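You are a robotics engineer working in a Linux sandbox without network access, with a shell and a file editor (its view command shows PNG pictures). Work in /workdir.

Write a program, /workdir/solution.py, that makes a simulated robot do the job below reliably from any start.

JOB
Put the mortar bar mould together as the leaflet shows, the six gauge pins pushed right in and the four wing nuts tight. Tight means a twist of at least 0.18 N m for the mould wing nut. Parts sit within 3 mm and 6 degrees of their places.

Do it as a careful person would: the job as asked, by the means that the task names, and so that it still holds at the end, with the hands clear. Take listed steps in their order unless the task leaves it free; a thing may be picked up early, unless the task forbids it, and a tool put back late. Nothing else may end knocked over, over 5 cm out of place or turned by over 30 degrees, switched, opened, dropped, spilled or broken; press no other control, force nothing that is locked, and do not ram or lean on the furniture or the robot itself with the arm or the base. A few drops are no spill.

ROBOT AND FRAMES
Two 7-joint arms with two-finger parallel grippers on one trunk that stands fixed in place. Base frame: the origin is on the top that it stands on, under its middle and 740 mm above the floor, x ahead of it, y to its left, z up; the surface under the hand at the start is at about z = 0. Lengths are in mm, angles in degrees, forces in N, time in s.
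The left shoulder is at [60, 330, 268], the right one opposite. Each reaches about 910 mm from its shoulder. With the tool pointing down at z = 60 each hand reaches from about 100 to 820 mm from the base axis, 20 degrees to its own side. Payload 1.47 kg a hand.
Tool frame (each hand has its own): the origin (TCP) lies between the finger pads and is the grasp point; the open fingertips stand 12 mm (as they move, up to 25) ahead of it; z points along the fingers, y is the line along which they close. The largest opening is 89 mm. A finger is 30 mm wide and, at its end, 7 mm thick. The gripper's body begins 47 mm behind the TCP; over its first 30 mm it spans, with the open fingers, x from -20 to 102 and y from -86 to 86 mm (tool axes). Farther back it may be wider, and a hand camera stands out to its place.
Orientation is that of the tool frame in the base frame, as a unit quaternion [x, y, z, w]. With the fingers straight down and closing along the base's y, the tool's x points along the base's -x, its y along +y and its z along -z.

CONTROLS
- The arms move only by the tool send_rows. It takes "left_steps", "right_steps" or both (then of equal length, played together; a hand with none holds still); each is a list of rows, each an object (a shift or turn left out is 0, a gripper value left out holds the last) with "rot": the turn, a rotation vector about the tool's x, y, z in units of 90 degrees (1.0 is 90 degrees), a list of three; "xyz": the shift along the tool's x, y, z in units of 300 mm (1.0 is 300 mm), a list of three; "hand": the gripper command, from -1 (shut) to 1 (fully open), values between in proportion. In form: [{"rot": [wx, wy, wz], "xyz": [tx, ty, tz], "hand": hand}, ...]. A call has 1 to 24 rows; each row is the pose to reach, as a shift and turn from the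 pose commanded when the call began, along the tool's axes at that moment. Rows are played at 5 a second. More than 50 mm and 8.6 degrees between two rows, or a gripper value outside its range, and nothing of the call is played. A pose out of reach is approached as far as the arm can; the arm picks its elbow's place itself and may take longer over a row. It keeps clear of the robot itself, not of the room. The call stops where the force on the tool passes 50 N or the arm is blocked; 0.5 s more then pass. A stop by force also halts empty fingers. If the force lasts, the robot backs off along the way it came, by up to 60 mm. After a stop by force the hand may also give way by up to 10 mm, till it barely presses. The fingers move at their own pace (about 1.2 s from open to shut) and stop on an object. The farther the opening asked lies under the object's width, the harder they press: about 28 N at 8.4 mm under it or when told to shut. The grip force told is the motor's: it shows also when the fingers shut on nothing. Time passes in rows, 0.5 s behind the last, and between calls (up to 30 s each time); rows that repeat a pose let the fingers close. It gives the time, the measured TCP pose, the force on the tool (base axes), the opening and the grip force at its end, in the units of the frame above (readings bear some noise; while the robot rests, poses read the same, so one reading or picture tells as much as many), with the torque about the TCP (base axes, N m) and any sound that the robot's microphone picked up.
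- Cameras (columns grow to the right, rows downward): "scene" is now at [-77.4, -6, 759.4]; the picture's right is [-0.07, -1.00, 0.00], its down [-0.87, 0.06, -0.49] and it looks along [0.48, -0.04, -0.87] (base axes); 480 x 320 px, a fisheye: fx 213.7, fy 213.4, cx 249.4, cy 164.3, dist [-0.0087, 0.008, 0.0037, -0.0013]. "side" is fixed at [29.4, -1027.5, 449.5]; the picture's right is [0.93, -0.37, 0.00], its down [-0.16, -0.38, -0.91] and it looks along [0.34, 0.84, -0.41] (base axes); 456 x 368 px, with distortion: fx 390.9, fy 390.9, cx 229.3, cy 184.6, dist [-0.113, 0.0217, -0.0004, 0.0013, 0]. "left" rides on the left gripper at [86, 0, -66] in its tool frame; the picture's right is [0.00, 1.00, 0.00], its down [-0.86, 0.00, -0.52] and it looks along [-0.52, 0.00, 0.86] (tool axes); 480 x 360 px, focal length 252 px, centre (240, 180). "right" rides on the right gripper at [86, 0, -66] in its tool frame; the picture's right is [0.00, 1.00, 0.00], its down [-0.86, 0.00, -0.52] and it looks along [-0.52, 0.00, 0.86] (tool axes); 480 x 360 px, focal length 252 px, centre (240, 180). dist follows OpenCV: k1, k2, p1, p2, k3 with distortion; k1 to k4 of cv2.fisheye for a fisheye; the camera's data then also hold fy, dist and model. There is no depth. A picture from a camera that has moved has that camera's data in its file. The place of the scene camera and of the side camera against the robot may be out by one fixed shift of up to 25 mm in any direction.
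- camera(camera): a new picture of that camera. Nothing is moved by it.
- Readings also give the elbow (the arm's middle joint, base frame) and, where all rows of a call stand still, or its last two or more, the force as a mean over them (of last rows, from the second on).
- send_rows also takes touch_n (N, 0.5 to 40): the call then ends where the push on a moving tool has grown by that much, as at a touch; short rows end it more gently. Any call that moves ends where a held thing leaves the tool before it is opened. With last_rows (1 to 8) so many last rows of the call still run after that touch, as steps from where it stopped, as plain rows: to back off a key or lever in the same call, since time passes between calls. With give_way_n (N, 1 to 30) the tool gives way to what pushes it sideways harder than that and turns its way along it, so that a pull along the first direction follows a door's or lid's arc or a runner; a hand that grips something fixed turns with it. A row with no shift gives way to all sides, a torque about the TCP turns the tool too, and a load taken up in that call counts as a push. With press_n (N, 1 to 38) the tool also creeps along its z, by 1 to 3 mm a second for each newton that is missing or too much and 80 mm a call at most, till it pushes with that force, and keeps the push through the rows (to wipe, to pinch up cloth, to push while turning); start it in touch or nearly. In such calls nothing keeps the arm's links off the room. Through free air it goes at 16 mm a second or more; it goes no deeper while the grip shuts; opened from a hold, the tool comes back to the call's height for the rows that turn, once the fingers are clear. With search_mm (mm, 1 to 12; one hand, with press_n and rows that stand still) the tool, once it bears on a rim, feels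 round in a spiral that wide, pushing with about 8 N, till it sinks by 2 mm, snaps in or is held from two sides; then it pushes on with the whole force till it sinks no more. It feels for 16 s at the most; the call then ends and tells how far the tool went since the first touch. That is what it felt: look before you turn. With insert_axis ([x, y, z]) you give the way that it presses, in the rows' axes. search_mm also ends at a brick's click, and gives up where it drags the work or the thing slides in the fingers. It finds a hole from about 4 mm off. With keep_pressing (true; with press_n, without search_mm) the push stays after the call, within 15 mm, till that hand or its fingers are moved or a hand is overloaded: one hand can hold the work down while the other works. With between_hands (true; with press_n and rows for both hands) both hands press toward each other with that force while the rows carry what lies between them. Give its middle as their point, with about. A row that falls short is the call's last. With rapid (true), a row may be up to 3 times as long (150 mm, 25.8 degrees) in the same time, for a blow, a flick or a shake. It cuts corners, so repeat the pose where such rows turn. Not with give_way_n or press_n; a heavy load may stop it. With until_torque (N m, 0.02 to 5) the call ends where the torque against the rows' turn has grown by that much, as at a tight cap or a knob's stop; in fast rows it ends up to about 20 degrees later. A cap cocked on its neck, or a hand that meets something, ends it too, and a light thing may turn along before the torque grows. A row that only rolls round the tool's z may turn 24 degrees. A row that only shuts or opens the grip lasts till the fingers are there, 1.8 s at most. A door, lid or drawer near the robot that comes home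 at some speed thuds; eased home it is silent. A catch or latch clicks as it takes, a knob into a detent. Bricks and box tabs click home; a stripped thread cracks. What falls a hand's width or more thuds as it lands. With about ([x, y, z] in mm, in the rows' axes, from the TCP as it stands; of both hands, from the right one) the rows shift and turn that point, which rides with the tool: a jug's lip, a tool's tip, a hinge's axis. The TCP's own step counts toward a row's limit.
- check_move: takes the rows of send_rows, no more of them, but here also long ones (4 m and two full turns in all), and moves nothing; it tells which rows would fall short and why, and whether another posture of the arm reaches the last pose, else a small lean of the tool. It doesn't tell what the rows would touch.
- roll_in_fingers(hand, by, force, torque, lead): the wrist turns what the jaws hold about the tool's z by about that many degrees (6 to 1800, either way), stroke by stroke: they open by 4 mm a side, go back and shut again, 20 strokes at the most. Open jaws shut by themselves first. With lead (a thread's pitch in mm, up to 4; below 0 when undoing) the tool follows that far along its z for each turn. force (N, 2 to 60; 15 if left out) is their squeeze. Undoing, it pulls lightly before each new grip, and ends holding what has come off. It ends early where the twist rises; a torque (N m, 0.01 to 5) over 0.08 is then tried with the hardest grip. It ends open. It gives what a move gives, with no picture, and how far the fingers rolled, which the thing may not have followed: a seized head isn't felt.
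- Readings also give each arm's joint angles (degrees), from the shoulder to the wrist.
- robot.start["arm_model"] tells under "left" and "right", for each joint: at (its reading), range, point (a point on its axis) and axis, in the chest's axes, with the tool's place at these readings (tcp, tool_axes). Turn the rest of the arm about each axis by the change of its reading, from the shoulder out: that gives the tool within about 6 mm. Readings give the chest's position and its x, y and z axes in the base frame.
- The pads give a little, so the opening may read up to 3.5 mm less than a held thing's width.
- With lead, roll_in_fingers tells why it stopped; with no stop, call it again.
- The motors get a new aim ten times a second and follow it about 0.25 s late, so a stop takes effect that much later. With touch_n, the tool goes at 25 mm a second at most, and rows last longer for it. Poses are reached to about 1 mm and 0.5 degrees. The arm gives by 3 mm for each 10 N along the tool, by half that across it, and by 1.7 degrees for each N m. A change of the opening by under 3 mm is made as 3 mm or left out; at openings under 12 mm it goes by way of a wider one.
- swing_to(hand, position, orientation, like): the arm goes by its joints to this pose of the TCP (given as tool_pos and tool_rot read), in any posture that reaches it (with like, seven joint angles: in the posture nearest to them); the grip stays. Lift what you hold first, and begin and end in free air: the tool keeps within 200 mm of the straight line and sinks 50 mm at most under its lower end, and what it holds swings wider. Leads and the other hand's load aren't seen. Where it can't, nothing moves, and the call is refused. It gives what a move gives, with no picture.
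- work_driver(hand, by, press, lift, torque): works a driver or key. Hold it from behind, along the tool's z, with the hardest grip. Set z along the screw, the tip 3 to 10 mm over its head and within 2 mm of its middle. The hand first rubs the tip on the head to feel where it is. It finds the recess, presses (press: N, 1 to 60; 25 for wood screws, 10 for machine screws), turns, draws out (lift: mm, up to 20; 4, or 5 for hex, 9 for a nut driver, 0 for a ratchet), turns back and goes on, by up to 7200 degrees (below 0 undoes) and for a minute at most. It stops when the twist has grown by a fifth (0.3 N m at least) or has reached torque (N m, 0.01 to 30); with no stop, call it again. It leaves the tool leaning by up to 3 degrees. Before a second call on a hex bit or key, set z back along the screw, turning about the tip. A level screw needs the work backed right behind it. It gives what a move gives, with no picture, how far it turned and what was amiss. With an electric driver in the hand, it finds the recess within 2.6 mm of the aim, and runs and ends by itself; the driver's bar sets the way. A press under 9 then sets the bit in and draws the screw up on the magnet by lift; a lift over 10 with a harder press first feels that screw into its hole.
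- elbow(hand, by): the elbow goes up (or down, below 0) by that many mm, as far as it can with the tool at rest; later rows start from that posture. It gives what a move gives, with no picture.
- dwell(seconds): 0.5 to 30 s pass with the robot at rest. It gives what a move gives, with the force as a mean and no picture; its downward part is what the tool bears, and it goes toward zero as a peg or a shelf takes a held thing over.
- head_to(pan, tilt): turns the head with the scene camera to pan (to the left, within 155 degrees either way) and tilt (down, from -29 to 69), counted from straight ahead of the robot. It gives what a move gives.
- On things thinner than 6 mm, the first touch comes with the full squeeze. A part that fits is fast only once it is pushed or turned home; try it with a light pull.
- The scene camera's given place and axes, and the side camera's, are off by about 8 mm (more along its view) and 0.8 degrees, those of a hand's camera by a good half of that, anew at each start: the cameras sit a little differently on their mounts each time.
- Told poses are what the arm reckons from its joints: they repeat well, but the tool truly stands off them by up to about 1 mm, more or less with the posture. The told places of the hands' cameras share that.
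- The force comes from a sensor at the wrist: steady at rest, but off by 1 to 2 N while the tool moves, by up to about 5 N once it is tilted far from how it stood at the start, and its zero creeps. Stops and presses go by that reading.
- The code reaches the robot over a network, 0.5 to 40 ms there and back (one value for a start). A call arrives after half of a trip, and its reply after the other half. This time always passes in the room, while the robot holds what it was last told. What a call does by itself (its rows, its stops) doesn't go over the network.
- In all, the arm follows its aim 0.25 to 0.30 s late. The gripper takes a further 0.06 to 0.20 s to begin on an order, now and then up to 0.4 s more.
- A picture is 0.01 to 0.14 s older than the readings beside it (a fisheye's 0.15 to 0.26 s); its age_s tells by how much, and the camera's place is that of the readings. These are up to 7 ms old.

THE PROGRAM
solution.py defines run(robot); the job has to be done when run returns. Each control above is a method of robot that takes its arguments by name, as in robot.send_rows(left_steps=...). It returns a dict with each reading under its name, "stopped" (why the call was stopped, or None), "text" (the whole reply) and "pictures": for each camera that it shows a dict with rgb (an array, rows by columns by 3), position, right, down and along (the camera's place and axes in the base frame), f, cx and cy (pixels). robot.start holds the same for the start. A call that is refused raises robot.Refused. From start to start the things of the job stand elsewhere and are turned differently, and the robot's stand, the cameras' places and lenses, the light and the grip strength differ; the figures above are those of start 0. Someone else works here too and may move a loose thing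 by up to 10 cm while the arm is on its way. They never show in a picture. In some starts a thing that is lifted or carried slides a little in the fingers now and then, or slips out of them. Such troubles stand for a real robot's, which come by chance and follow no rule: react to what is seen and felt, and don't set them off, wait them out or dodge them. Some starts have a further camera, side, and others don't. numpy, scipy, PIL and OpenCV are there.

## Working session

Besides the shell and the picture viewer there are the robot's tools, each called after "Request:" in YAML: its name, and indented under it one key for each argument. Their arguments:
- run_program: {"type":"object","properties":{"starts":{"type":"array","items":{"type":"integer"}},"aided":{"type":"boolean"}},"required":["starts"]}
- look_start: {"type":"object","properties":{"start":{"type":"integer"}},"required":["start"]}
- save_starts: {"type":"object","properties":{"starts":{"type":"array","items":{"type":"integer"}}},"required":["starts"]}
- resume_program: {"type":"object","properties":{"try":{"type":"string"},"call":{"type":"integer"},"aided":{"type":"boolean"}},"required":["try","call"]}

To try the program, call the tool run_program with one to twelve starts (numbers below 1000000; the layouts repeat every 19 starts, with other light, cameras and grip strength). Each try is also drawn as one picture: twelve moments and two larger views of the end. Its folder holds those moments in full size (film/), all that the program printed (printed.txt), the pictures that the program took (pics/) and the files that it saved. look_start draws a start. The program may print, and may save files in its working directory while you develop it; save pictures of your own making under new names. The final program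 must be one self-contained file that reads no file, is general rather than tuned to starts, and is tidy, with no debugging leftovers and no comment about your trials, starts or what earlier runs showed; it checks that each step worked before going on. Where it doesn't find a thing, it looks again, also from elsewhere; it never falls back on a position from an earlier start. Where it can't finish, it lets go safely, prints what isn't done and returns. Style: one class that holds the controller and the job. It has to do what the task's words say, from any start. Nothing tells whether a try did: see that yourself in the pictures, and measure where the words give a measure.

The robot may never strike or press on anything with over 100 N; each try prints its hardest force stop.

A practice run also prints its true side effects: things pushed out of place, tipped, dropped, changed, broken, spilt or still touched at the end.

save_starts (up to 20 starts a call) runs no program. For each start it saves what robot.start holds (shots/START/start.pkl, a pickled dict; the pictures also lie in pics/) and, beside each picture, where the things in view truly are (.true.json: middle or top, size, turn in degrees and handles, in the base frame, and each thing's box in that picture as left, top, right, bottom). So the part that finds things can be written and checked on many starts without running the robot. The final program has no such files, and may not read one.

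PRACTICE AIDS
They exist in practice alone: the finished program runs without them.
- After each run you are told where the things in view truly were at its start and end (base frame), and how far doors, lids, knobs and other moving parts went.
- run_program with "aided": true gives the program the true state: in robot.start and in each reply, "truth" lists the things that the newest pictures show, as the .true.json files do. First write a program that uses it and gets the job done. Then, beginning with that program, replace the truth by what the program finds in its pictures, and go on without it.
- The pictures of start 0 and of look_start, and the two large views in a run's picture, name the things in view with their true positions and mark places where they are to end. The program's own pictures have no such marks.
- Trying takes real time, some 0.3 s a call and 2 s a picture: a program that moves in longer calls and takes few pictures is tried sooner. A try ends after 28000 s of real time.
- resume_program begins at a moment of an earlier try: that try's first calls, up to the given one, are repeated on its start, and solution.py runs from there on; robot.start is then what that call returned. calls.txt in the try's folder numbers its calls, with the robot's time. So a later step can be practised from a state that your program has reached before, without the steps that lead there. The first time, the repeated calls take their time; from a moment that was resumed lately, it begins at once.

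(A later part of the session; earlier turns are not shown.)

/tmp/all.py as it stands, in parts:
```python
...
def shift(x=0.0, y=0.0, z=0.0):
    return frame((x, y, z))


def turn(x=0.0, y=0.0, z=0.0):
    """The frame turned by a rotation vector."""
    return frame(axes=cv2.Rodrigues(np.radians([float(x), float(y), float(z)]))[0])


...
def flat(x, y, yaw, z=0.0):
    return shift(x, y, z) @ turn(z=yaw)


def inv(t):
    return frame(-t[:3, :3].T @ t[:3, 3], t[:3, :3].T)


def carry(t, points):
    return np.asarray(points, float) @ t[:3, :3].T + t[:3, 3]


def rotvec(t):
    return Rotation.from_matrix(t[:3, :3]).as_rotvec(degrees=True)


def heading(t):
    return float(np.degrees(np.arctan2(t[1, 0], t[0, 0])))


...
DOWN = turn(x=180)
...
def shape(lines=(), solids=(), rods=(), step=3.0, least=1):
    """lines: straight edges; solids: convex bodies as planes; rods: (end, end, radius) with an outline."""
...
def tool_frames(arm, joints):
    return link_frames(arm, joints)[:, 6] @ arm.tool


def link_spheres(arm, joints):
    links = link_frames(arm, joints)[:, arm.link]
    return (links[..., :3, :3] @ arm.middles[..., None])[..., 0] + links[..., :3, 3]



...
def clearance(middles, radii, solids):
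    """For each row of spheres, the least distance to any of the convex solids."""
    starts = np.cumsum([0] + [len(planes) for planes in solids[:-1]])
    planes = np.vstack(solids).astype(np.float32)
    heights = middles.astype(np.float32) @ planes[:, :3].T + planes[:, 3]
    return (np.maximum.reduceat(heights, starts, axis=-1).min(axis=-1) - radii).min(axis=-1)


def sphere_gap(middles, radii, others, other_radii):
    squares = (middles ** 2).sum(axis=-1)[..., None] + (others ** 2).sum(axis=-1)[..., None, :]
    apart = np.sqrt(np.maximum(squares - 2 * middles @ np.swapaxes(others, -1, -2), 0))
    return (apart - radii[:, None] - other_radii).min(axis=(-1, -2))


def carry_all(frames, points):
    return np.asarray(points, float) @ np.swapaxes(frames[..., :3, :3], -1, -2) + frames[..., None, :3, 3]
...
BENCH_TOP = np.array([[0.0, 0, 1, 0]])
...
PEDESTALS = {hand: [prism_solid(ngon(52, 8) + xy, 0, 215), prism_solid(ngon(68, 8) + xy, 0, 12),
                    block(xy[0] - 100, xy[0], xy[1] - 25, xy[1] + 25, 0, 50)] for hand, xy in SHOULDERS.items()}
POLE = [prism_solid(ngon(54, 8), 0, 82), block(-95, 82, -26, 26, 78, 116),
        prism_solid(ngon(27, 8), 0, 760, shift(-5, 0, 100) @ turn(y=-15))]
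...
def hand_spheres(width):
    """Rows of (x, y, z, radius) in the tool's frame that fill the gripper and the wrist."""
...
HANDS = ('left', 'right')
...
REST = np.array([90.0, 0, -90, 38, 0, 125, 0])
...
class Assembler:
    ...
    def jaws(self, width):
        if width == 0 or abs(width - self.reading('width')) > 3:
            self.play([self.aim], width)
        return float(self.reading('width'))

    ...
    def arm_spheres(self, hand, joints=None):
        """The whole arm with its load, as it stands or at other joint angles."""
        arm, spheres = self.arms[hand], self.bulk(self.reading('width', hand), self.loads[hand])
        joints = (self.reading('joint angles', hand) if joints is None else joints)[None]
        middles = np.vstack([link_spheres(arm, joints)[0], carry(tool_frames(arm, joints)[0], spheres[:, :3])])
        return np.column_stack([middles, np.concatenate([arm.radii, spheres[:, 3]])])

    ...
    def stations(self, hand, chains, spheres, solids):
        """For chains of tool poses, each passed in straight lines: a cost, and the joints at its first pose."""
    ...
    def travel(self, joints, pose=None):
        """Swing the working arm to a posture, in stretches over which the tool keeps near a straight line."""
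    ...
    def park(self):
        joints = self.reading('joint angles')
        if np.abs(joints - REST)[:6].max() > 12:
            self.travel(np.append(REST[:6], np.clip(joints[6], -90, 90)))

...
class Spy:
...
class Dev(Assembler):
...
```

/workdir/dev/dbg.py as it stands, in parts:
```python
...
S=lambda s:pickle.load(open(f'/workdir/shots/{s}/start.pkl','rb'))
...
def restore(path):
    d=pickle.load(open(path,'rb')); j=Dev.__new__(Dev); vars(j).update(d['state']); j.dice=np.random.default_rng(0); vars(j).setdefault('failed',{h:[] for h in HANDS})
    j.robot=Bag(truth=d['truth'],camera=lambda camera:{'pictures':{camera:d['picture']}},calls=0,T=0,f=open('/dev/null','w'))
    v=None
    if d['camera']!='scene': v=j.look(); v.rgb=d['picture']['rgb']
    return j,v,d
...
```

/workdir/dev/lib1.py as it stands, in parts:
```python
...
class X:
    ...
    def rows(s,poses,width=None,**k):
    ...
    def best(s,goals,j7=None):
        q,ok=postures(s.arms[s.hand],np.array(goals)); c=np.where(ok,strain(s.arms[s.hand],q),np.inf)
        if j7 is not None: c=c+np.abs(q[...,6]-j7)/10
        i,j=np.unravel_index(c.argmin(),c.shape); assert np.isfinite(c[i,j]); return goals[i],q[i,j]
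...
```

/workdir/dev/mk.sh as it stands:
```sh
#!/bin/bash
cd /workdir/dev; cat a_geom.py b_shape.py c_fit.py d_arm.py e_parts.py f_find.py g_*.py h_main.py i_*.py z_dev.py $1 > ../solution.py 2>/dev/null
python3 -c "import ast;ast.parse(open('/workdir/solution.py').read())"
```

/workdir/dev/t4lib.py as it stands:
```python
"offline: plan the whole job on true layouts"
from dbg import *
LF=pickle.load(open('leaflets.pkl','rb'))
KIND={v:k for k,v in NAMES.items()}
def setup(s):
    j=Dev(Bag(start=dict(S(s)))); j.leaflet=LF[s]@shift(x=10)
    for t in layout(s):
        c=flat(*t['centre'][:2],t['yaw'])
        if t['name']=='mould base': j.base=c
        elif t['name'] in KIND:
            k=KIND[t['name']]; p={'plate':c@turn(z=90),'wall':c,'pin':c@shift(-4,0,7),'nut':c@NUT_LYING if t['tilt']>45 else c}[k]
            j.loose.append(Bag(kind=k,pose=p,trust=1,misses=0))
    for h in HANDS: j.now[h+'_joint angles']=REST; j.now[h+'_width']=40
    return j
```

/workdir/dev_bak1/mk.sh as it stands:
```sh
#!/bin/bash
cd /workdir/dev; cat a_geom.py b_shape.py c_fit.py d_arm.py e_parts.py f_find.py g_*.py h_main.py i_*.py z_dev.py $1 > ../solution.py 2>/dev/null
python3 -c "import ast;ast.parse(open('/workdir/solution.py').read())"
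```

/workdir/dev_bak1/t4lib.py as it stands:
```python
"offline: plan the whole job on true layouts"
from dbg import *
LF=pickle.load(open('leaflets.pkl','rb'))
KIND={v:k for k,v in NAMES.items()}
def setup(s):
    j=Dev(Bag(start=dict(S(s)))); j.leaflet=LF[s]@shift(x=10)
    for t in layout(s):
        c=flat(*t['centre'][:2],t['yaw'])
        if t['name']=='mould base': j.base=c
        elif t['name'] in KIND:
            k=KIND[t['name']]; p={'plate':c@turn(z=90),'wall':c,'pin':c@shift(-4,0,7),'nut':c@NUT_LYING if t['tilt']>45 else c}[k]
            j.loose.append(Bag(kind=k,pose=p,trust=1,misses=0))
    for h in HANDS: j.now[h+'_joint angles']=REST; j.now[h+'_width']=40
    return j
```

```bash
cd /workdir/dev && grep -h "would meet\|out of reach," ../runs/*/trace.txt | cut -c1-400 | sed -E 's/F \[.*\] w/w/' | cut -c1-280 | tail -20; cat > t18.py <<'E'
from t4lib import *
import re
j=setup(5); rows=[]
for f in glob.glob('../runs/030*/trace.txt')+glob.glob('../runs/027*/trace.txt'):
    for l in open(f):
        m=re.match(r'(\d+) (send_rows|swing_to) (left|right) .* w ([\d.]+) [\d.]+ q (\[[^\]]*\])(.*)',l)
        if m: rows.append((f[8:-10],int(m[1]),m[3],float(m[4]),np.array(eval(m[5]),float),'meet' in m[6]))
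out=[]
for f,n,h,w,q,bad in rows:
    arm=j.arms[h]; L=link_spheres(arm,q[None]); sp=hand_spheres(w); T=carry_all(tool_frames(arm,q[None]),sp[:,:3]); up=arm.link<=2
    own=PEDESTALS[h]; oth=PEDESTALS[HANDS[h=='left']]; o=j.arm_spheres(HANDS[h=='left'],REST)
    out.append([clearance(L[:,6:],arm.radii[6:],own)[0],clearance(T,sp[:,3],own)[0],clearance(T,sp[:,3],oth)[0],clearance(L[:,2:],arm.radii[2:],POLE)[0],clearance(T,sp[:,3],POLE)[0],sphere_gap(T,sp[:,3],L[:,up],arm.radii[up])[0],sphere_gap(L[:,9:],arm.radii[9:],L[:,:3],arm.radii[:3])[0],sphere_gap(T,sp[:,3],o[:,:3],o[:,3])[0],sphere_gap(L,arm.radii,o[:,:3],o[:,3])[0]])
    if bad: print(f,n,np.round(out[-1]),q)
out=np.array(out); ok=np.array([not r[5] for r in rows])
print('links-own tool-own tool-otherped links-pole tool-pole tool-upper fore-shoulder tool-other links-other')
for k in range(out.shape[1]):
    i=np.flatnonzero(ok)[np.argsort(out[ok,k])[:1]][0]; print(k,np.sort(out[ok,k])[[0,3,10,30]].round(),rows[i][:3])
E
python3 t18.py
```

```text
30 send_rows left 22 {'touch_n': 4} t 69.5 [806.4, 405.8, 748.9] w 0.0 21.5 q [3, 45, -50, 20, 66, 34, 67]  ['left hand out of reach, approached as far as the arm can: row 14 (row 14: the arm is stretched; short by 10.0 mm and 0.0 degrees)']
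35 send_rows left 22 {'touch_n': 4} t 81.8 [795.8, 202.2, 750.4] w 0.0 20.6 q [2, 45, 56, 19, -79, 38, 59]  ['left hand out of reach, approached as far as the arm can: row 12 (row 12: the arm is stretched; short by 5.0 mm and 0.0 degrees)']
525 send_rows right 24 {'touch_n': 8} t 897.6 [145.6, 244.9, 53.7] w 16.1 28.1 q [74, 40, 3, 89, 13, 60, 51]  ["right hand out of reach, approached as far as the arm can: row 10 (row 10: the arm would meet the robot's body; short by 3.0 mm and 0.0 degrees)"]
530 send_rows right 24 {'touch_n': 8} t 909.4 [145.5, 244.7, 52.8] w 16.1 28.2 q [74, 40, 3, 90, 13, 60, 51]  ["right hand out of reach, approached as far as the arm can: row 10 (row 10: the arm would meet the robot's body; short by 3.0 mm and 0.0 degrees)"]
633 send_rows left 8 {} t 1078.3 [179.4, 319.3, 142.3] w 36.0 27.6 q [-51, -13, -1, 162, 24, 94, 16]  ["left hand out of reach, approached as far as the arm can: row 4 (row 4: the arm would meet the robot's body; short by 13.0 mm and 0.0 degrees)"]
637 send_rows left 8 {} t 1082.1 [180.0, 321.0, 139.4] w 36.0 27.8 q [-31, -14, -22, 162, 21, 91, 20]  ["left hand out of reach, approached as far as the arm can: row 4 (row 4: the arm would meet the robot's body; short by 9.0 mm and 0.0 degrees)"]
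641 send_rows left 8 {} t 1088.1 [180.1, 321.2, 142.5] w 36.0 27.4 q [-72, -14, 20, 161, 26, 96, 14]  ["left hand out of reach, approached as far as the arm can: row 4 (row 4: the arm would meet the robot's body; short by 12.0 mm and 0.0 degrees)"]
030_start5 525 [192. 471.  33. 136. 176. 331. 281.  65.  95.] [74. 40.  3. 89. 13. 60. 51.]
030_start5 530 [192. 465.  38. 130. 170. 331. 279.  67.  95.] [74. 40.  3. 90. 13. 60. 51.]
030_start5 633 [105.  25. 547. 199. 258.  59. 106. 588. 504.] [-51. -13.  -1. 162.  24.  94.  16.]
030_start5 637 [102.  28. 553. 199. 264.  73. 112. 595. 494.] [-31. -14. -22. 162.  21.  91.  20.]
030_start5 641 [112.  28. 553. 211. 264.  41.  86. 593. 510.] [-72. -14.  20. 161.  26.  96.  14.]
links-own tool-own tool-otherped links-pole tool-pole tool-upper fore-shoulder tool-other links-other
0 [54. 59. 67. 72.] ('027_start0', 102, 'right')
1 [24. 26. 38. 74.] ('030_start5', 631, 'left')
2 [18. 28. 34. 42.] ('030_start5', 539, 'right')
3 [17. 23. 27. 49.] ('030_start0', 596, 'left')
4 [ 4.  5.  6. 11.] ('027_start2', 446, 'right')
5 [27. 37. 54. 64.] ('030_start5', 665, 'left')
6 [39. 43. 63. 66.] ('027_start0', 103, 'right')
7 [44. 51. 56. 61.] ('030_start5', 539, 'right')
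8 [60. 64. 67. 79.] ('030_start0', 591, 'left')
```

```bash
cd /workdir/dev && cat > r9.py <<'E'
import re
def run(robot):
    spy=Spy(robot); j=Dev(spy); spy.job=j
    for h in HANDS: j.hand=h; j.park()
    j.hand='right'
    def probe(poses):
        steps=[inv(j.aim)@p for p in poses]
        rows=[{'xyz':(s[:3,3]/300).tolist(),'rot':(rotvec(s)/90).tolist()} for s in steps]
        return robot.check_move(right_steps=rows)['text']
    first=True
    for name,c,way,home in (('other',(60,330),-20,(330,200)),('pole',(0,0),-40,(300,-200))):
      for yaw in range(0,360,30):
        T=flat(*home,yaw+way,250)@DOWN
        cs,q=j.stations('right',[[T]],hand_spheres(48),[BENCH_TOP])
        if not np.isfinite(cs[0]): continue
        j.travel(q[0],T); out=[]
        for w in (12,48):
            j.jaws(w)
            for z in (25,82):
                P=[flat(*c,way,z)@shift(x=d)@turn(z=yaw)@DOWN for d in (260,20)]
                t=probe(P)
                if first: print(t); first=False
                m=re.findall(r'row (\d+): ([^;]*); short by ([\d.]+) mm and ([\d.]+)',t)
                if m:
                    d=20+float(m[-1][2]); sp=hand_spheres(w); M=carry(flat(*c,way,z)@shift(x=d)@turn(z=yaw)@DOWN,sp[:,:3])
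                    cl=clearance(M[:,None],sp[:,3:],PEDESTALS['left']+POLE); k=cl.argmin()
                    out.append(f'w{w} z{z} r{m[-1][0]} {m[-1][1][-12:]} d{d:.0f} cl{cl[k]:.0f}@{sp[k,:3].round().astype(int).tolist()}')
                else: out.append(t[:80])
        print(name,yaw,*out,sep=' | ')
E
./mk.sh r9.py
```

```text
(no output)
```

Request:
run_program:
  starts: [3]
  aided: true

```text
start 3: the program ran to its end; ended at 126 s after 173 calls; force stops 0; side effects: none; picture: runs/031_start3/film.png
truly, at the start (base frame, mm): mould base middle [346.0, -4.0, 33.0], turned -8.0 degrees; end plate middle [241.0, 177.0, 20.0], turned 70.0 degrees; gauge pin middle [404.0, 178.0, 7.0], turned 9.0 degrees; gauge pin middle [403.0, 228.0, 7.0], turned -125.0 degrees; gauge pin middle [511.0, 281.0, 7.0], turned -148.0 degrees; mould wall middle [279.0, 355.0, 20.0], turned 88.0 degrees; mould wall middle [465.0, 395.0, 20.0], turned -65.0 degrees; end plate middle [394.0, -178.0, 20.0], turned 82.0 degrees; gauge pin middle [369.0, -239.0, 7.0], turned -170.0 degrees; gauge pin middle [388.0, -324.0, 7.0], turned -147.0 degrees; gauge pin middle [471.0, -235.0, 7.0], turned 95.0 degrees; mould wall middle [227.0, -365.0, 20.0], turned 48.0 degrees; mould wall middle [115.0, -54.0, 20.0], turned 111.0 degrees; mould wing nut middle [512.0, 209.0, 6.0], turned 67.0 degrees; mould wing nut middle [518.0, 150.0, 6.0], turned 104.0 degrees; mould wing nut middle [520.0, 53.0, 6.0], turned 57.0 degrees
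truly, at the end (base frame, mm): mould base middle [346.0, -4.0, 33.0], turned -8.0 degrees; end plate middle [241.0, 177.0, 20.0], turned 70.0 degrees; gauge pin middle [404.0, 178.0, 7.0], turned 9.0 degrees; gauge pin middle [403.0, 228.0, 7.0], turned -125.0 degrees; gauge pin middle [511.0, 281.0, 7.0], turned -148.0 degrees; mould wall middle [279.0, 355.0, 20.0], turned 88.0 degrees; mould wall middle [465.0, 395.0, 20.0], turned -65.0 degrees; end plate middle [394.0, -178.0, 20.0], turned 82.0 degrees; gauge pin middle [369.0, -239.0, 7.0], turned -170.0 degrees; gauge pin middle [388.0, -324.0, 7.0], turned -147.0 degrees; gauge pin middle [471.0, -235.0, 7.0], turned 95.0 degrees; mould wall middle [227.0, -365.0, 20.0], turned 48.0 degrees; mould wall middle [115.0, -54.0, 20.0], turned 111.0 degrees; mould wing nut middle [512.0, 209.0, 6.0], turned 67.0 degrees; mould wing nut middle [518.0, 150.0, 6.0], turned 104.0 degrees; mould wing nut middle [520.0, 53.0, 6.0], turned 57.0 degrees
 r2 robot's body d74 cl-24@[0, -30, -70] | w12 z82 r2 robot's body d62 cl-14@[-6, -16, -25] | w48 z25 r2 robot's body d74 cl-24@[0, -30, -70] | w48 z82 r2 robot's body d62 cl-19@[-6, -34, -27]
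pole | 30 | w12 z25 r2 robot's body d75 cl-30@[0, -30, -70] | w12 z82 r2 robot's body d63 cl-14@[-6, -16, -25] | w48 z25 r2 robot's body d80 cl-27@[0, -30, -70] | w48 z82 r2 robot's body d63 cl-19@[-6, -34, -27]
pole | 60 | w12 z25 r2 robot's body d83 cl-24@[0, -30, -70] | w12 z82 r2 robot's body d57 cl-18@[6, -16, -25] | w48 z25 r2 robot's body d96 cl-16@[0, -16, -110] | w48 z82 r2 robot's body d69 cl-19@[-6, -34, -27]
pole | 90 | w12 z25 r2 robot's body d92 cl-14@[0, -16, -110] | w12 z82 r2 robot's body d74 cl-8@[0, -32, -43] | w48 z25 r2 robot's body d107 cl-13@[0, -50, -45] | w48 z82 r2 robot's body d86 cl-9@[6, -34, -27]
pole | 120 | w12 z25 r2 robot's body d87 cl-16@[86, 0, -68] | w12 z82 r2 robot's body d65 cl-7@[0, -32, -43] | w48 z25 r2 robot's body d96 cl-13@[86, 0, -68] | w48 z82 r2 robot's body d69 cl-17@[12, -28, 20]
pole | 150 | w12 z25 r2 robot's body d81 cl-16@[0, 16, -110] | w12 z82 r2 robot's body d53 cl-18@[12, -10, 22] | w48 z25 r2 robot's body d81 cl-16@[0, 16, -110] | w48 z82 r2 robot's body d57 cl-19@[6, 34, -27]
pole | 180 | w12 z25 r2 robot's body d134 cl-14@[86, 0, -68] | w12 z82 r2 robot's body d114 cl-1@[86, 0, -68] | w48 z25 r2 robot's body d134 cl-14@[86, 0, -68] | w48 z82 r2 robot's body d114 cl-1@[86, 0, -68]
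pole | 210 | w12 z25 r2 robot's body d77 cl-29@[0, 30, -70] | w12 z82 r2 robot's body d72 cl-11@[86, 0, -68] | w48 z25 r2 robot's body d80 cl-27@[0, 30, -70] | w48 z82 r2 robot's body d72 cl-19@[-6, 34, -27]
pole | 240 | w12 z25 r2 robot's body d89 cl-20@[0, 30, -70] | w12 z82 r2 robot's body d63 cl-15@[-6, 16, -25] | w48 z25 r2 robot's body d96 cl-16@[0, 16, -110] | w48 z82 r2 robot's body d69 cl-19@[-6, 34, -27]
pole | 270 | w12 z25 r2 robot's body d204 cl58@[0, 16, -110] | w12 z82 r2 robot's body d74 cl-8@[0, 32, -43] | w48 z25 r2 robot's body d204 cl56@[0, 50, -45] | w48 z82 r2 robot's body d86 cl-9@[-6, 34, -27]
pole | 300 | w12 z25 r2 robot's body d83 cl-27@[-40, 0, -84] | w12 z82 r2 robot's body d62 cl-8@[0, 32, -43] | w48 z25 r2 robot's body d96 cl-22@[-40, 0, -84] | w48 z82 r2 robot's body d69 cl-17@[-12, 28, 20]
pole | 330 | w12 z25 r2 robot's body d75 cl-27@[-40, 0, -84] | w12 z82 r2 robot's body d53 cl-18@[-12, 10, 22] | w48 z25 r2 robot's body d80 cl-27@[-40, 0, -84] | w48 z82 r2 robot's body d57 cl-19@[-6, -34, -27]
```

```bash
cd /workdir/dev && sed "s/robot's body//g" ../runs/031_start3/printed.txt | head -15 | cut -c1-260; grep -n "" ../runs/030_start5/trace.txt | sed -n '/^[0-9]*:519 /,/^[0-9]*:545 /p' | sed -E "s/T \[[^]]*\]//" | cut -c1-190
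```

```text
right hand would fall short: row 2 (row 2: the arm would meet the ; short by 106.0 mm and 0.0 degrees; no clear posture reaches the last pose from here)
other | 0 | w12 z25 r2  d126 cl18@[-40, 0, -84] | w12 z82 r2  d127 cl19@[-40, 0, -84] | w48 z25 r2  d126 cl18@[-40, 0, -84] | w48 z82 r2  d127 cl19@[-40, 0, -84]
other | 30 | w12 z25 r2  d123 cl21@[-40, 0, -84] | w12 z82 r2  d123 cl21@[-40, 0, -84] | w48 z25 r2  d123 cl21@[-40, 0, -84] | w48 z82 r2  d123 cl21@[-40, 0, -84]
other | 60 | w12 z25 r2  d135 cl36@[0, -16, -110] | w12 z82 r2  d123 cl24@[0, -16, -110] | w48 z25 r2  d144 cl34@[0, -50, -45] | w48 z82 r2  d132 cl22@[0, -50, -45]
other | 90 | w12 z25 r2  d141 cl39@[0, -32, -43] | w12 z82 r2  d129 cl28@[0, -16, -110] | w48 z25 r2  d156 cl41@[0, -50, -45] | w48 z82 r2  d144 cl29@[0, -50, -45]
other | 120 | w12 z25 r2  d137 cl38@[0, -16, -110] | w12 z82 r2  d125 cl26@[0, -16, -110] | w48 z25 r2  d138 cl31@[0, -50, -45] | w48 z82 r2  d125 cl18@[0, -50, -45]
other | 150 | w12 z25 r2  d164 cl28@[86, 0, -68] | w12 z82 r2  d158 cl24@[86, 0, -68] | w48 z25 r2  d164 cl28@[86, 0, -68] | w48 z82 r2  d158 cl24@[86, 0, -68]
other | 180 | w12 z25 r2  d180 cl27@[86, 0, -68] | w12 z82 r2  d177 cl24@[86, 0, -68] | w48 z25 r2  d180 cl27@[86, 0, -68] | w48 z82 r2  d177 cl24@[86, 0, -68]
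other | 210 | w12 z25 r2  d156 cl20@[86, 0, -68] | w12 z82 r2  d147 cl14@[86, 0, -68] | w48 z25 r2  d156 cl20@[86, 0, -68] | w48 z82 r2  d147 cl14@[86, 0, -68]
other | 240 | w12 z25 r2  d138 cl39@[0, 16, -110] | w12 z82 r2  d126 cl27@[0, 16, -110] | w48 z25 r2  d144 cl34@[0, 50, -45] | w48 z82 r2  d132 cl22@[0, 50, -45]
other | 270 | w12 z25 r2  d149 cl39@[0, 32, -43] | w12 z82 r2  d129 cl28@[0, 16, -110] | w48 z25 r2  d156 cl41@[0, 50, -45] | w48 z82 r2  d144 cl29@[0, 50, -45]
other | 300 | w12 z25 r2  d132 cl33@[0, 16, -110] | w12 z82 r2 he other arm d119 cl20@[0, 16, -110] | w48 z25 r2  d138 cl31@[0, 50, -45] | w48 z82 r2  d125 cl18@[0, 50, -45]
other | 330 | w12 z25 r2  d126 cl22@[-40, 0, -84] | w12 z82 r2  d126 cl22@[-40, 0, -84] | w48 z25 r2  d126 cl22@[-40, 0, -84] | w48 z82 r2  d126 cl22@[-40, 0, -84]
pole | 0 | w12 z25 r2  d74 cl-24@[0, -30, -70] | w12 z82 r2  d62 cl-14@[-6, -16, -25] | w48 z25 r2  d74 cl-24@[0, -30, -70] | w48 z82 r2  d62 cl-19@[-6, -34, -27]
pole | 30 | w12 z25 r2  d75 cl-30@[0, -30, -70] | w12 z82 r2  d63 cl-14@[-6, -16, -25] | w48 z25 r2  d80 cl-27@[0, -30, -70] | w48 z82 r2  d63 cl-19@[-6, -34, -27]
680:519 camera right v120 ['fit_next', 'pick_up', 'pick_up']
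681:   # load pin 0.95 134  [-0.5 -0.  -0.  -0.8  0.3 -0.5] err[ 0.2 -0.1 -0.3] yaw-0.2 tilt0
682:520 swing_to right 0 {} t 890.3 [189.7, 256.5, 126.1] F [-1.4, 0.8, -0.5]  w 16.1 27.7 q [71, 38, 2, 80, 13, 71, 49]  
683:521 camera right v121 ['advance', 'fit_next', 'deliver']
684:   # load pin 0.87 134  [-0.1 -0.  -0.   0.7  0.5 -0.1] err[-0.5 -0.6  0.1] yaw0.1 tilt1
685:   # mould 0.87 248 [ 0.14 -0.17 -0.19 -0.38 -0.03  0.07  0.02  0.    0.    0.  ] err[  0.8  -0.3 -33.4] yaw-0.1 tilt0
686:522 send_rows right 5 {} t 892.0 [143.5, 242.6, 85.6] F [-1.0, 0.6, -0.7]  w 16.1 28.6 q [74, 36, 3, 90, 14, 63, 51]  
687:523 send_rows right 3 {} t 893.2 [141.6, 242.4, 54.9] F [-1.4, 1.2, -0.4]  w 16.1 27.7 q [74, 39, 3, 91, 14, 60, 51]  
688:524 send_rows right 3 {} t 895.1 [145.0, 242.3, 53.6] F [-1.7, 1.0, -0.5]  w 16.1 28.5 q [74, 39, 3, 91, 14, 60, 50]  
689:525 send_rows right 24 {'touch_n': 8} t 897.6 [145.6, 244.9, 53.7] F [-1.6, 0.9, -0.4]  w 16.1 28.1 q [74, 40, 3, 89, 13, 60, 51]  ["right hand out of reach, approached as far as the arm
690:526 send_rows right 24 {'touch_n': 6} t 899.6 [146.1, 245.4, 53.2] F [-2.2, 0.4, -0.5]  w 16.1 28.3 q [74, 40, 4, 88, 14, 61, 50] stopped in row 7 (right hand): the force on the tool cha
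691:527 send_rows right 24 {} t 905.0 [145.0, 245.5, 53.3] F [-1.6, 0.9, -0.6]  w 16.1 27.8 q [74, 40, 4, 88, 13, 61, 51]  
692:528 send_rows right 1 {} t 905.7 [144.0, 242.9, 53.3] F [-1.8, 0.8, -0.6]  w 16.1 27.9 q [74, 39, 4, 91, 14, 59, 51]  
693:529 send_rows right 3 {} t 906.8 [144.0, 242.8, 52.0] F [-1.6, 0.8, -0.7]  w 16.1 27.8 q [74, 39, 4, 91, 14, 59, 51]  
694:530 send_rows right 24 {'touch_n': 8} t 909.4 [145.5, 244.7, 52.8] F [-1.5, 0.9, -0.6]  w 16.1 28.2 q [74, 40, 3, 90, 13, 60, 51]  ["right hand out of reach, approached as far as the arm
695:531 send_rows right 24 {'touch_n': 6} t 913.7 [161.8, 249.7, 53.0] F [-1.1, 0.2, 1.4]  w 16.1 28.1 q [73, 41, 3, 87, 13, 61, 50] stopped in row 19 (right hand): the force on the tool cha
696:532 send_rows right 24 {'touch_n': 6} t 919.0 [168.8, 251.7, 52.8] F [-3.9, -1.6, 2.7]  w 16.1 27.6 q [72, 42, 3, 85, 12, 63, 50]  
697:533 send_rows right 1 {} t 920.6 [168.8, 251.6, 52.6] F [-1.7, 0.8, -0.3]  w 32.5 0.1 q [72, 42, 3, 85, 12, 62, 50]  
698:534 send_rows right 3 {} t 921.7 [150.1, 244.2, 52.5] F [-1.4, 0.7, -0.4]  w 32.5 0.0 q [73, 40, 4, 90, 13, 60, 51]  
699:535 send_rows right 1 {} t 923.0 [149.8, 243.9, 52.5] F [-1.6, 0.7, -0.3]  w 0.0 23.1 q [73, 40, 4, 90, 13, 60, 51]  
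700:536 send_rows right 14 {'touch_n': 7} t 926.7 [158.7, 247.2, 53.0] F [-2.9, 0.0, 0.4]  w 0.0 22.3 q [72, 41, 4, 87, 13, 62, 50] stopped in row 14 (right hand): the force on the tool chan
701:537 send_rows right 2 {} t 927.6 [149.5, 244.3, 53.3] F [-1.4, 0.7, -0.5]  w 0.0 23.0 q [73, 40, 4, 90, 13, 60, 51]  
702:538 send_rows right 3 {} t 928.7 [148.3, 244.1, 134.1] F [-1.5, 0.7, -0.4]  w 0.0 22.9 q [73, 33, 4, 87, 12, 69, 53]  
703:   # STEP fit_next ('pin',) True 928.7
704:539 send_rows right 1 {} t 930.7 [148.6, 244.3, 133.2] F [-1.6, 0.7, -0.5]  w 88.0 0.0 q [73, 33, 4, 87, 12, 69, 53]  
705:540 swing_to right 0 {} t 932.1 [339.0, 195.1, 263.3] F [-1.5, -0.5, -0.7]  w 88.0 0.0 q [72, 13, -6, 100, -16, 54, 52]  
706:541 swing_to right 0 {} t 933.6 [143.5, 175.6, 131.5] F [-0.6, -0.3, -0.2]  w 88.0 0.1 q [87, 8, 0, 129, -44, 34, 92]  
707:542 send_rows right 1 {} t 934.4 [143.3, 175.8, 131.9] F [-0.6, -0.2, -0.6]  w 88.0 0.1 q [87, 8, 0, 129, -44, 34, 91]  
708:543 camera right v122 ['advance', 'inspect_pins', 'look_at']
709:   # mould 0.93 452 [-0.55 -0.14  0.11 -0.39  0.    0.53 -0.03  0.    0.    0.  ] err[  0.3  -0.6 -33.4] yaw-0.0 tilt0
710:   # pin 0 0.5 err[ 0.8 -0.3 -0.4] yaw-0.0 tilt4
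711:   # pin 1 0.8 err[ 0.6 -1.1 -0.4] yaw-0.0 tilt15
712:   # pin 2 -0.2 err[ 0.3 -0.8 -0.4] yaw-0.0 tilt3
713:   # STEP inspect_pins (0,) True 934.4
714:544 swing_to right 0 {} t 935.7 [264.0, 199.0, 172.5] F [-0.6, -1.1, -0.8]  w 88.0 0.0 q [79, 10, -6, 123, -47, 30, 90]  
715:545 swing_to right 0 {} t 937.4 [342.7, 250.4, 145.9] F [-1.4, 0.3, -0.4]  w 88.0 0.1 q [65, 31, 1, 90, -10, 49, 42]  
```

```bash
cd /workdir/dev && awk '/STEP fit_next \(.wall.,\) True/{n++} {print} n==4{exit}' ../runs/030_start9/trace.txt | grep -E "PICK|STEP|MISHAP|ASIDE|load|height|DRAG" | cut -c1-150 | sed -E 's/ +/ /g' | awk '/height/{h=h" "$3;next} {if(h!="")print "   h:"h; h=""; print}' | grep -v " same " | head -90
```

```text
 # PICK left plate [290. 18. 20.] -12 36 True 0.5
 # load plate 0.94 181 [ 0. 0.1 -0. 0. 0. -0. ] err[-0. 0.4 0.8] yaw0.1 tilt0
   h: 45.9
 # load plate 0.85 177 [ 0.1 -0.2 -0. -0. 0.3 -0.1] err[0.7 1.2 0.3] yaw0.0 tilt1
   h: 34.4
   h: 23.9
   h: 13.3
   h: 1.4
   h: 0.7
 # STEP fit_next ('plate',) True 135.6
 # PICK left plate [644. 116. 20.] -12 36 True 0.7
 # load plate 0.93 174 [ 0.1 0.2 -0.3 0. -0. -0. ] err[0.5 0.6 0.5] yaw0.3 tilt0
 # load plate 0.88 174 [-0.1 -0.1 0.3 -0. 0.5 -0. ] err[-0.1 -0.6 -0.1] yaw-0.2 tilt0
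   h: 46.6
   h: 35.7
   h: 24.4
   h: 13.3
   h: 3.2
 # load plate 0.79 171 [ 0.4 -0.1 -0.4 -0. -0.3 -0.1] err[0.1 0. 0.4] yaw0.0 tilt0
   h: 0.7
 # STEP fit_next ('plate',) True 200.2
 # PICK right wall [226. 225. 20.] -12 36 True 2.0
 # load wall 0.68 126 [ 0.3 0.4 2.2 -0. 1. -0.3] err[-0.1 1.2 -2.2] yaw0.4 tilt0
 # load wall 0.76 119 [-0.3 -0.1 -3. 0. -0.8 0.1] err[-0.7 -0. 0.6] yaw-0.0 tilt1
   h: 33.7
 # load wall 0.84 98 [ 0. -0.2 -0. -0. 0.2 0.1] err[-0.1 0.3 0.6] yaw-0.2 tilt0
   h: 23.3
   h: 12.2
 # load wall 0.88 85 [ 0.1 0.1 0.1 -0. 0.2 -0.1] err[-0.1 0.3 0.5] yaw0.3 tilt0
   h: 2.4
   h: 2.5
   h: 2.1
   h: 1.9
 # STEP fit_next ('wall',) True 274.7
 # PICK left wall [795. 208. 20.] 30 36 True 3.2
 # load wall 0.79 82 [-0.2 -0.1 -0.5 0. 0. 0. ] err[0. 0.5 0.8] yaw0.2 tilt0
   h: 32.4
   h: 21.4
 # load wall 0.83 83 [ 0.4 -0.2 0.2 -0. -0.2 0. ] err[1.1 0. 0.3] yaw-0.0 tilt1
   h: 10.2
 # load wall 0.84 83 [-0.2 0. 0.2 -0. 0.1 0.1] err[ 0.7 -0.3 0.6] yaw0.4 tilt0
   h: 0.7
 # load wall 0.87 83 [-0. -0. 0.1 -0. 0. -0. ] err[ 1.3 -0.1 -0.1] yaw-0.5 tilt0
   h: -0.3
 # STEP fit_next ('wall',) True 338.2
 # PICK left wall [861. 19. 20.] 45 36 True 6.5
 # load wall 0.84 80 [ 0.1 -0.4 -0.1 0. 0. -0. ] err[-0.2 0.1 0. ] yaw0.2 tilt1
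   h: 33.7
   h: 22.6
   h: 12.2
   h: 0.5
   h: 0.2
 # STEP fit_next ('wall',) True 400.0
 # DRAG wall [238 t=400.0 real=747]
 # STEP fit_next ('wall',) False 430.2
 # PICK right wall [145. 32. 20.] -12 36 True 4.9
 # load wall 0.80 115 [-2.5 -0.4 0.9 -0. 0.3 0.1] err[-0.6 -0.4 -0.2] yaw0.1 tilt0
 # load wall 0.84 117 [ 1.6 0.1 4.3 -0. 0.6 -0. ] err[-0.3 0.4 0.7] yaw-0.4 tilt0
   h: 32.5
   h: 22.0
   h: 10.9
   h: 2.3
 # load wall 0.75 81 [-0. -0.1 -0.8 0. -0.6 0. ] err[-0.6 0.1 1.5] yaw0.1 tilt0
   h: 2.6
   h: 2.5
 # load wall 0.72 79 [ 0. -0. -0.2 0. 0.2 0.1] err[ 0.6 -0. 1.6] yaw0.1 tilt0
   h: 2.5
   h: 2.4
   h: 2.6
   h: 2.7
 # load wall 0.75 75 [-0.1 0.1 0. 0. 0.1 0.2] err[-0.1 -0.1 1.7] yaw-0.7 tilt0
   h: 2.6
   h: 2.5
 # load wall 0.77 73 [-0.2 -0. 0. 0. 0.1 0. ] err[-0. 0.5 1.5] yaw-0.7 tilt0
   h: 2.5
   h: 2.5
 # MISHAP Mishap('the wall did not go in') ['fit_next', 'deliver', 'lower_bar']
 # load wall 0.76 107 [-0.2 -0.1 1.3 0. 0.6 0.1] err[-0.9 0.4 0. ] yaw-0.1 tilt1
   h: 32.6
 # load wall 0.78 93 [ 0.6 0.1 -0.1 -0. 0.8 -0.1] err[0.6 0.2 0.4] yaw-0.2 tilt1
   h: 23.0
   h: 11.8
 # load wall 0.79 78 [-0.4 0.1 -0.4 -0. -0.4 -0.1] err[-0.1 0.6 0.4] yaw-0.5 tilt0
   h: 2.3
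 # load wall 0.70 77 [-0.3 -0.1 -0.3 0. -0.1 0.1] err[-0.4 0.1 1.2] yaw-0.4 tilt0
   h: 2.2
 # load wall 0.82 70 [-0.1 -0. -0.2 0. 0.2 0.1] err[0.1 0.5 1.4] yaw-0.4 tilt0
   h: 2.4
   h: 2.6
   h: 2.6
```

```bash
cd /workdir/dev && cat > t19.py <<'E'
from t4lib import *
j,v,d=restore('../runs/030_start1/v020.pkl'); L=j.leaflet; print(L[:2,3],heading(L),S(1)['left_joint angles'])
for q in (S(1)['left_joint angles'],[53,-18,-37,89,-1,102,-126],[55,-17,-40,86,-1,104,-124],[57,-16,-43,82,-1,105,-121],[75,0,-75,38,0,125,-90],REST):
    sp=j.arm_spheres('left',np.array(q,float))[4:13]; P=carry(inv(L),sp[:,:3]); print(np.round(q),[(int(p[0]+r),int(p[1]),int(p[2])) for p,r in zip(P,sp[:,3])])
for s in range(19):
    j=setup(s); L=j.leaflet; o=[]
    for h in HANDS:
        q0=np.array(S(s)[h+'_joint angles']); best=[]
        for a in np.linspace(0,1,11):
            sp=j.arm_spheres(h,q0+a*(REST-q0))[2:]; P=carry(inv(L),sp[:,:3]); k=(P[:,0]+sp[:,3]).argmax(); best.append((int(P[k,0]+sp[k,3]),int(P[k,1]),int(P[k,2])))
        o.append((h,q0[:4].round().tolist(),best[0],max(best),best[-1]))
    print(s,round(heading(L)),*[x for x in o if x[3][0]>150])
E
python3 t19.py; python3 - <<'E'
from PIL import Image
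a=[Image.open(f'/workdir/shots/1/pics/000_{c}.png') for c in ('scene','side') if __import__('os').path.exists(f'/workdir/shots/1/pics/000_{c}.png')]
W=sum(i.width*2 for i in a); im=Image.new('RGB',(W,740)); x=0
for i in a: im.paste(i.resize((i.width*2,i.height*2),3),(x,0)); x+=i.width*2
im.save('/workdir/pics/s.png')
E
```

```text
[445.12 229.09] 89.9107813211874 [32.0, -31.6, -4.1, 125.6, -2.2, 85.9, -151.3]
[  32.  -32.   -4.  126.   -2.   86. -151.] [(211, 483, 456), (213, 475, 546), (265, 446, 544), (229, 374, 615), (150, 357, 614), (110, 292, 609), (112, 209, 604), (81, 146, 599), (39, 169, 599)]
[  53  -18  -37   89   -1  102 -126] [(204, 426, 478), (211, 390, 560), (267, 372, 549), (269, 318, 642), (198, 287, 667), (176, 217, 687), (198, 138, 698), (184, 72, 716), (139, 86, 724)]
[  55  -17  -40   86   -1  104 -124] [(202, 422, 479), (210, 384, 561), (266, 367, 549), (270, 315, 643), (201, 283, 670), (181, 213, 692), (204, 136, 705), (192, 70, 725), (147, 83, 733)]
[  57  -16  -43   82   -1  105 -121] [(201, 418, 480), (208, 379, 561), (265, 363, 549), (271, 315, 646), (203, 283, 675), (185, 213, 700), (211, 137, 716), (201, 72, 739), (156, 84, 747)]
[ 75   0 -75  38   0 125 -90] [(150, 385, 489), (152, 332, 562), (212, 332, 562), (212, 347, 668), (150, 315, 710), (146, 269, 769), (187, 226, 824), (190, 183, 879), (142, 182, 879)]
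[ 90.   0. -90.  38.   0. 125.   0.] [(150, 385, 489), (152, 332, 562), (212, 332, 562), (212, 347, 668), (150, 315, 710), (146, 269, 769), (187, 226, 824), (190, 182, 879), (142, 182, 879)]
0 0
1 90 ('left', [32.0, -32.0, -4.0, 126.0], (263, 453, 542), (273, 413, 544), (209, 355, 667))
2 -1
3 -2
4 1
5 -45 ('right', [31.0, 8.0, 9.0, 93.0], (64, -141, 562), (236, -287, 755), (236, -287, 755))
6 -1
7 -2
8 -1
9 -90 ('right', [35.0, -22.0, -14.0, 130.0], (250, -414, 553), (254, -376, 552), (209, -357, 667))
10 -1
11 48 ('left', [6.0, 19.0, 31.0, 92.0], (81, 351, 569), (190, 263, 754), (190, 263, 754))
12 -48 ('right', [36.0, -9.0, 4.0, 109.0], (82, -444, 628), (262, -230, 755), (262, -230, 755))
13 0
14 -1
15 47 ('left', [31.0, 10.0, 10.0, 95.0], (48, 393, 602), (218, 282, 755), (218, 282, 755))
16 48 ('left', [17.0, 19.0, 23.0, 92.0], (114, 349, 568), (242, 274, 755), (242, 274, 755))
17 0
18 0
```

View /workdir/pics/s.png

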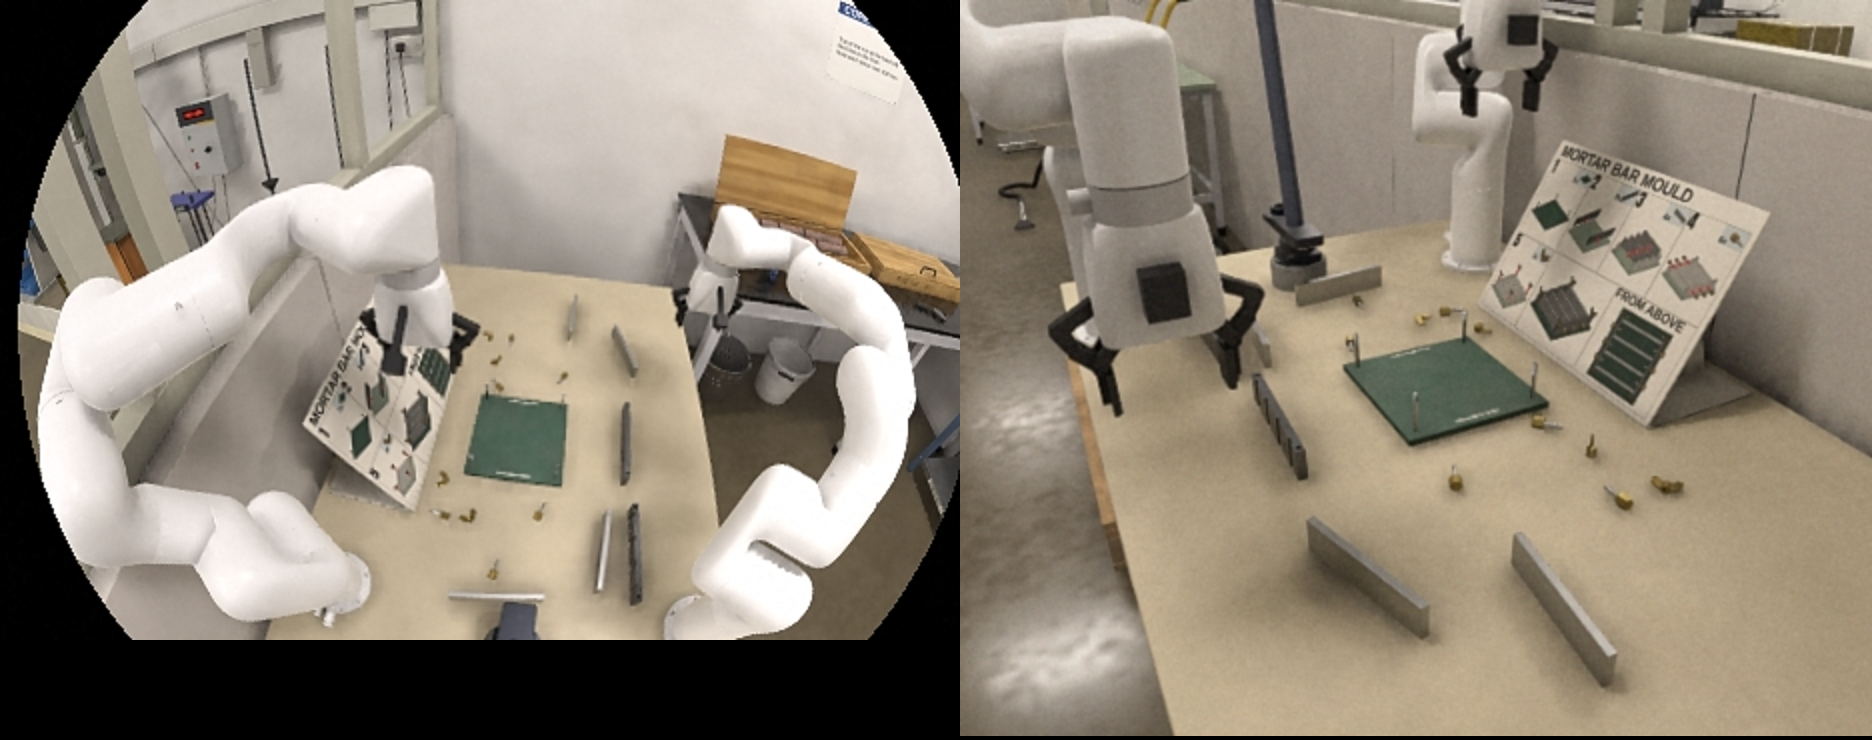

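```bash
cd /workdir/dev && cat > t19.py <<'E'
from t4lib import *
J=[setup(s) for s in range(19)]
def ext(j,h,q,lo=2):
    sp=j.arm_spheres(h,q)[lo:]; P=carry(inv(j.leaflet@shift(x=-8)),sp[:,:3]); k=(P[:,0]+sp[:,3]).argmax(); return (int(P[k,0]+sp[k,3]),int(P[k,1]),int(P[k,2]))
for R in ([90,0,-90,38,0,125,0],[90,0,-75,38,0,135,0],[90,4,-80,37,0,138,0],[90,8,-85,37,0,140,0]):
  R=np.array(R,float); print(R,tool_frames(J[0].arms['left'],R[None])[0][:3,3].round())
  for s,j in enumerate(J):
    o=[]
    for h in HANDS:
        q0=np.array(S(s)[h+'_joint angles']); q1=R.copy(); q1[[0,2]]=q0[[0,2]]; q1[6]=q0[6]
        a=max(ext(j,h,q0+a*(q1-q0)) for a in np.linspace(0.1,1,10)); b=max(ext(j,h,q1+a*(R-q1)) for a in np.linspace(0,1,11))
        o.append((h,ext(j,h,q0),a,b,ext(j,h,R)))
    o=[x for x in o if max(x[2][0],x[3][0])>200]
    if o: print('  ',s,*o)
E
python3 t19.py
```

```text
[ 90.   0. -90.  38.   0. 125.   0.] [407. 330. 665.]
   1 ('left', (271, 453, 542), (263, 441, 548), (217, 355, 667), (217, 355, 667))
   5 ('right', (72, -141, 562), (71, -148, 602), (244, -287, 755), (244, -287, 755))
   9 ('right', (258, -414, 553), (251, -405, 556), (217, -357, 667), (217, -357, 667))
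   12 ('right', (90, -444, 628), (93, -486, 561), (270, -230, 755), (270, -230, 755))
   15 ('left', (56, 393, 602), (55, 404, 614), (226, 282, 755), (226, 282, 755))
   16 ('left', (122, 349, 568), (119, 364, 585), (250, 274, 755), (250, 274, 755))
[ 90.   0. -75.  38.   0. 135.   0.] [357. 250. 643.]
   1 ('left', (271, 453, 542), (263, 441, 548), (205, 340, 667), (205, 340, 667))
   9 ('right', (258, -414, 553), (251, -405, 556), (205, -342, 667), (205, -342, 667))
[ 90.   4. -80.  37.   0. 138.   0.] [349. 253. 638.]
   1 ('left', (271, 453, 542), (262, 439, 549), (186, 331, 563), (186, 331, 563))
   9 ('right', (258, -414, 553), (250, -404, 556), (186, -333, 563), (186, -333, 563))
[ 90.   8. -85.  37.   0. 140.   0.] [344. 253. 632.]
   1 ('left', (271, 453, 542), (260, 437, 549), (170, 336, 566), (170, 336, 566))
   9 ('right', (258, -414, 553), (249, -402, 557), (171, -291, 553), (171, -338, 565))
```

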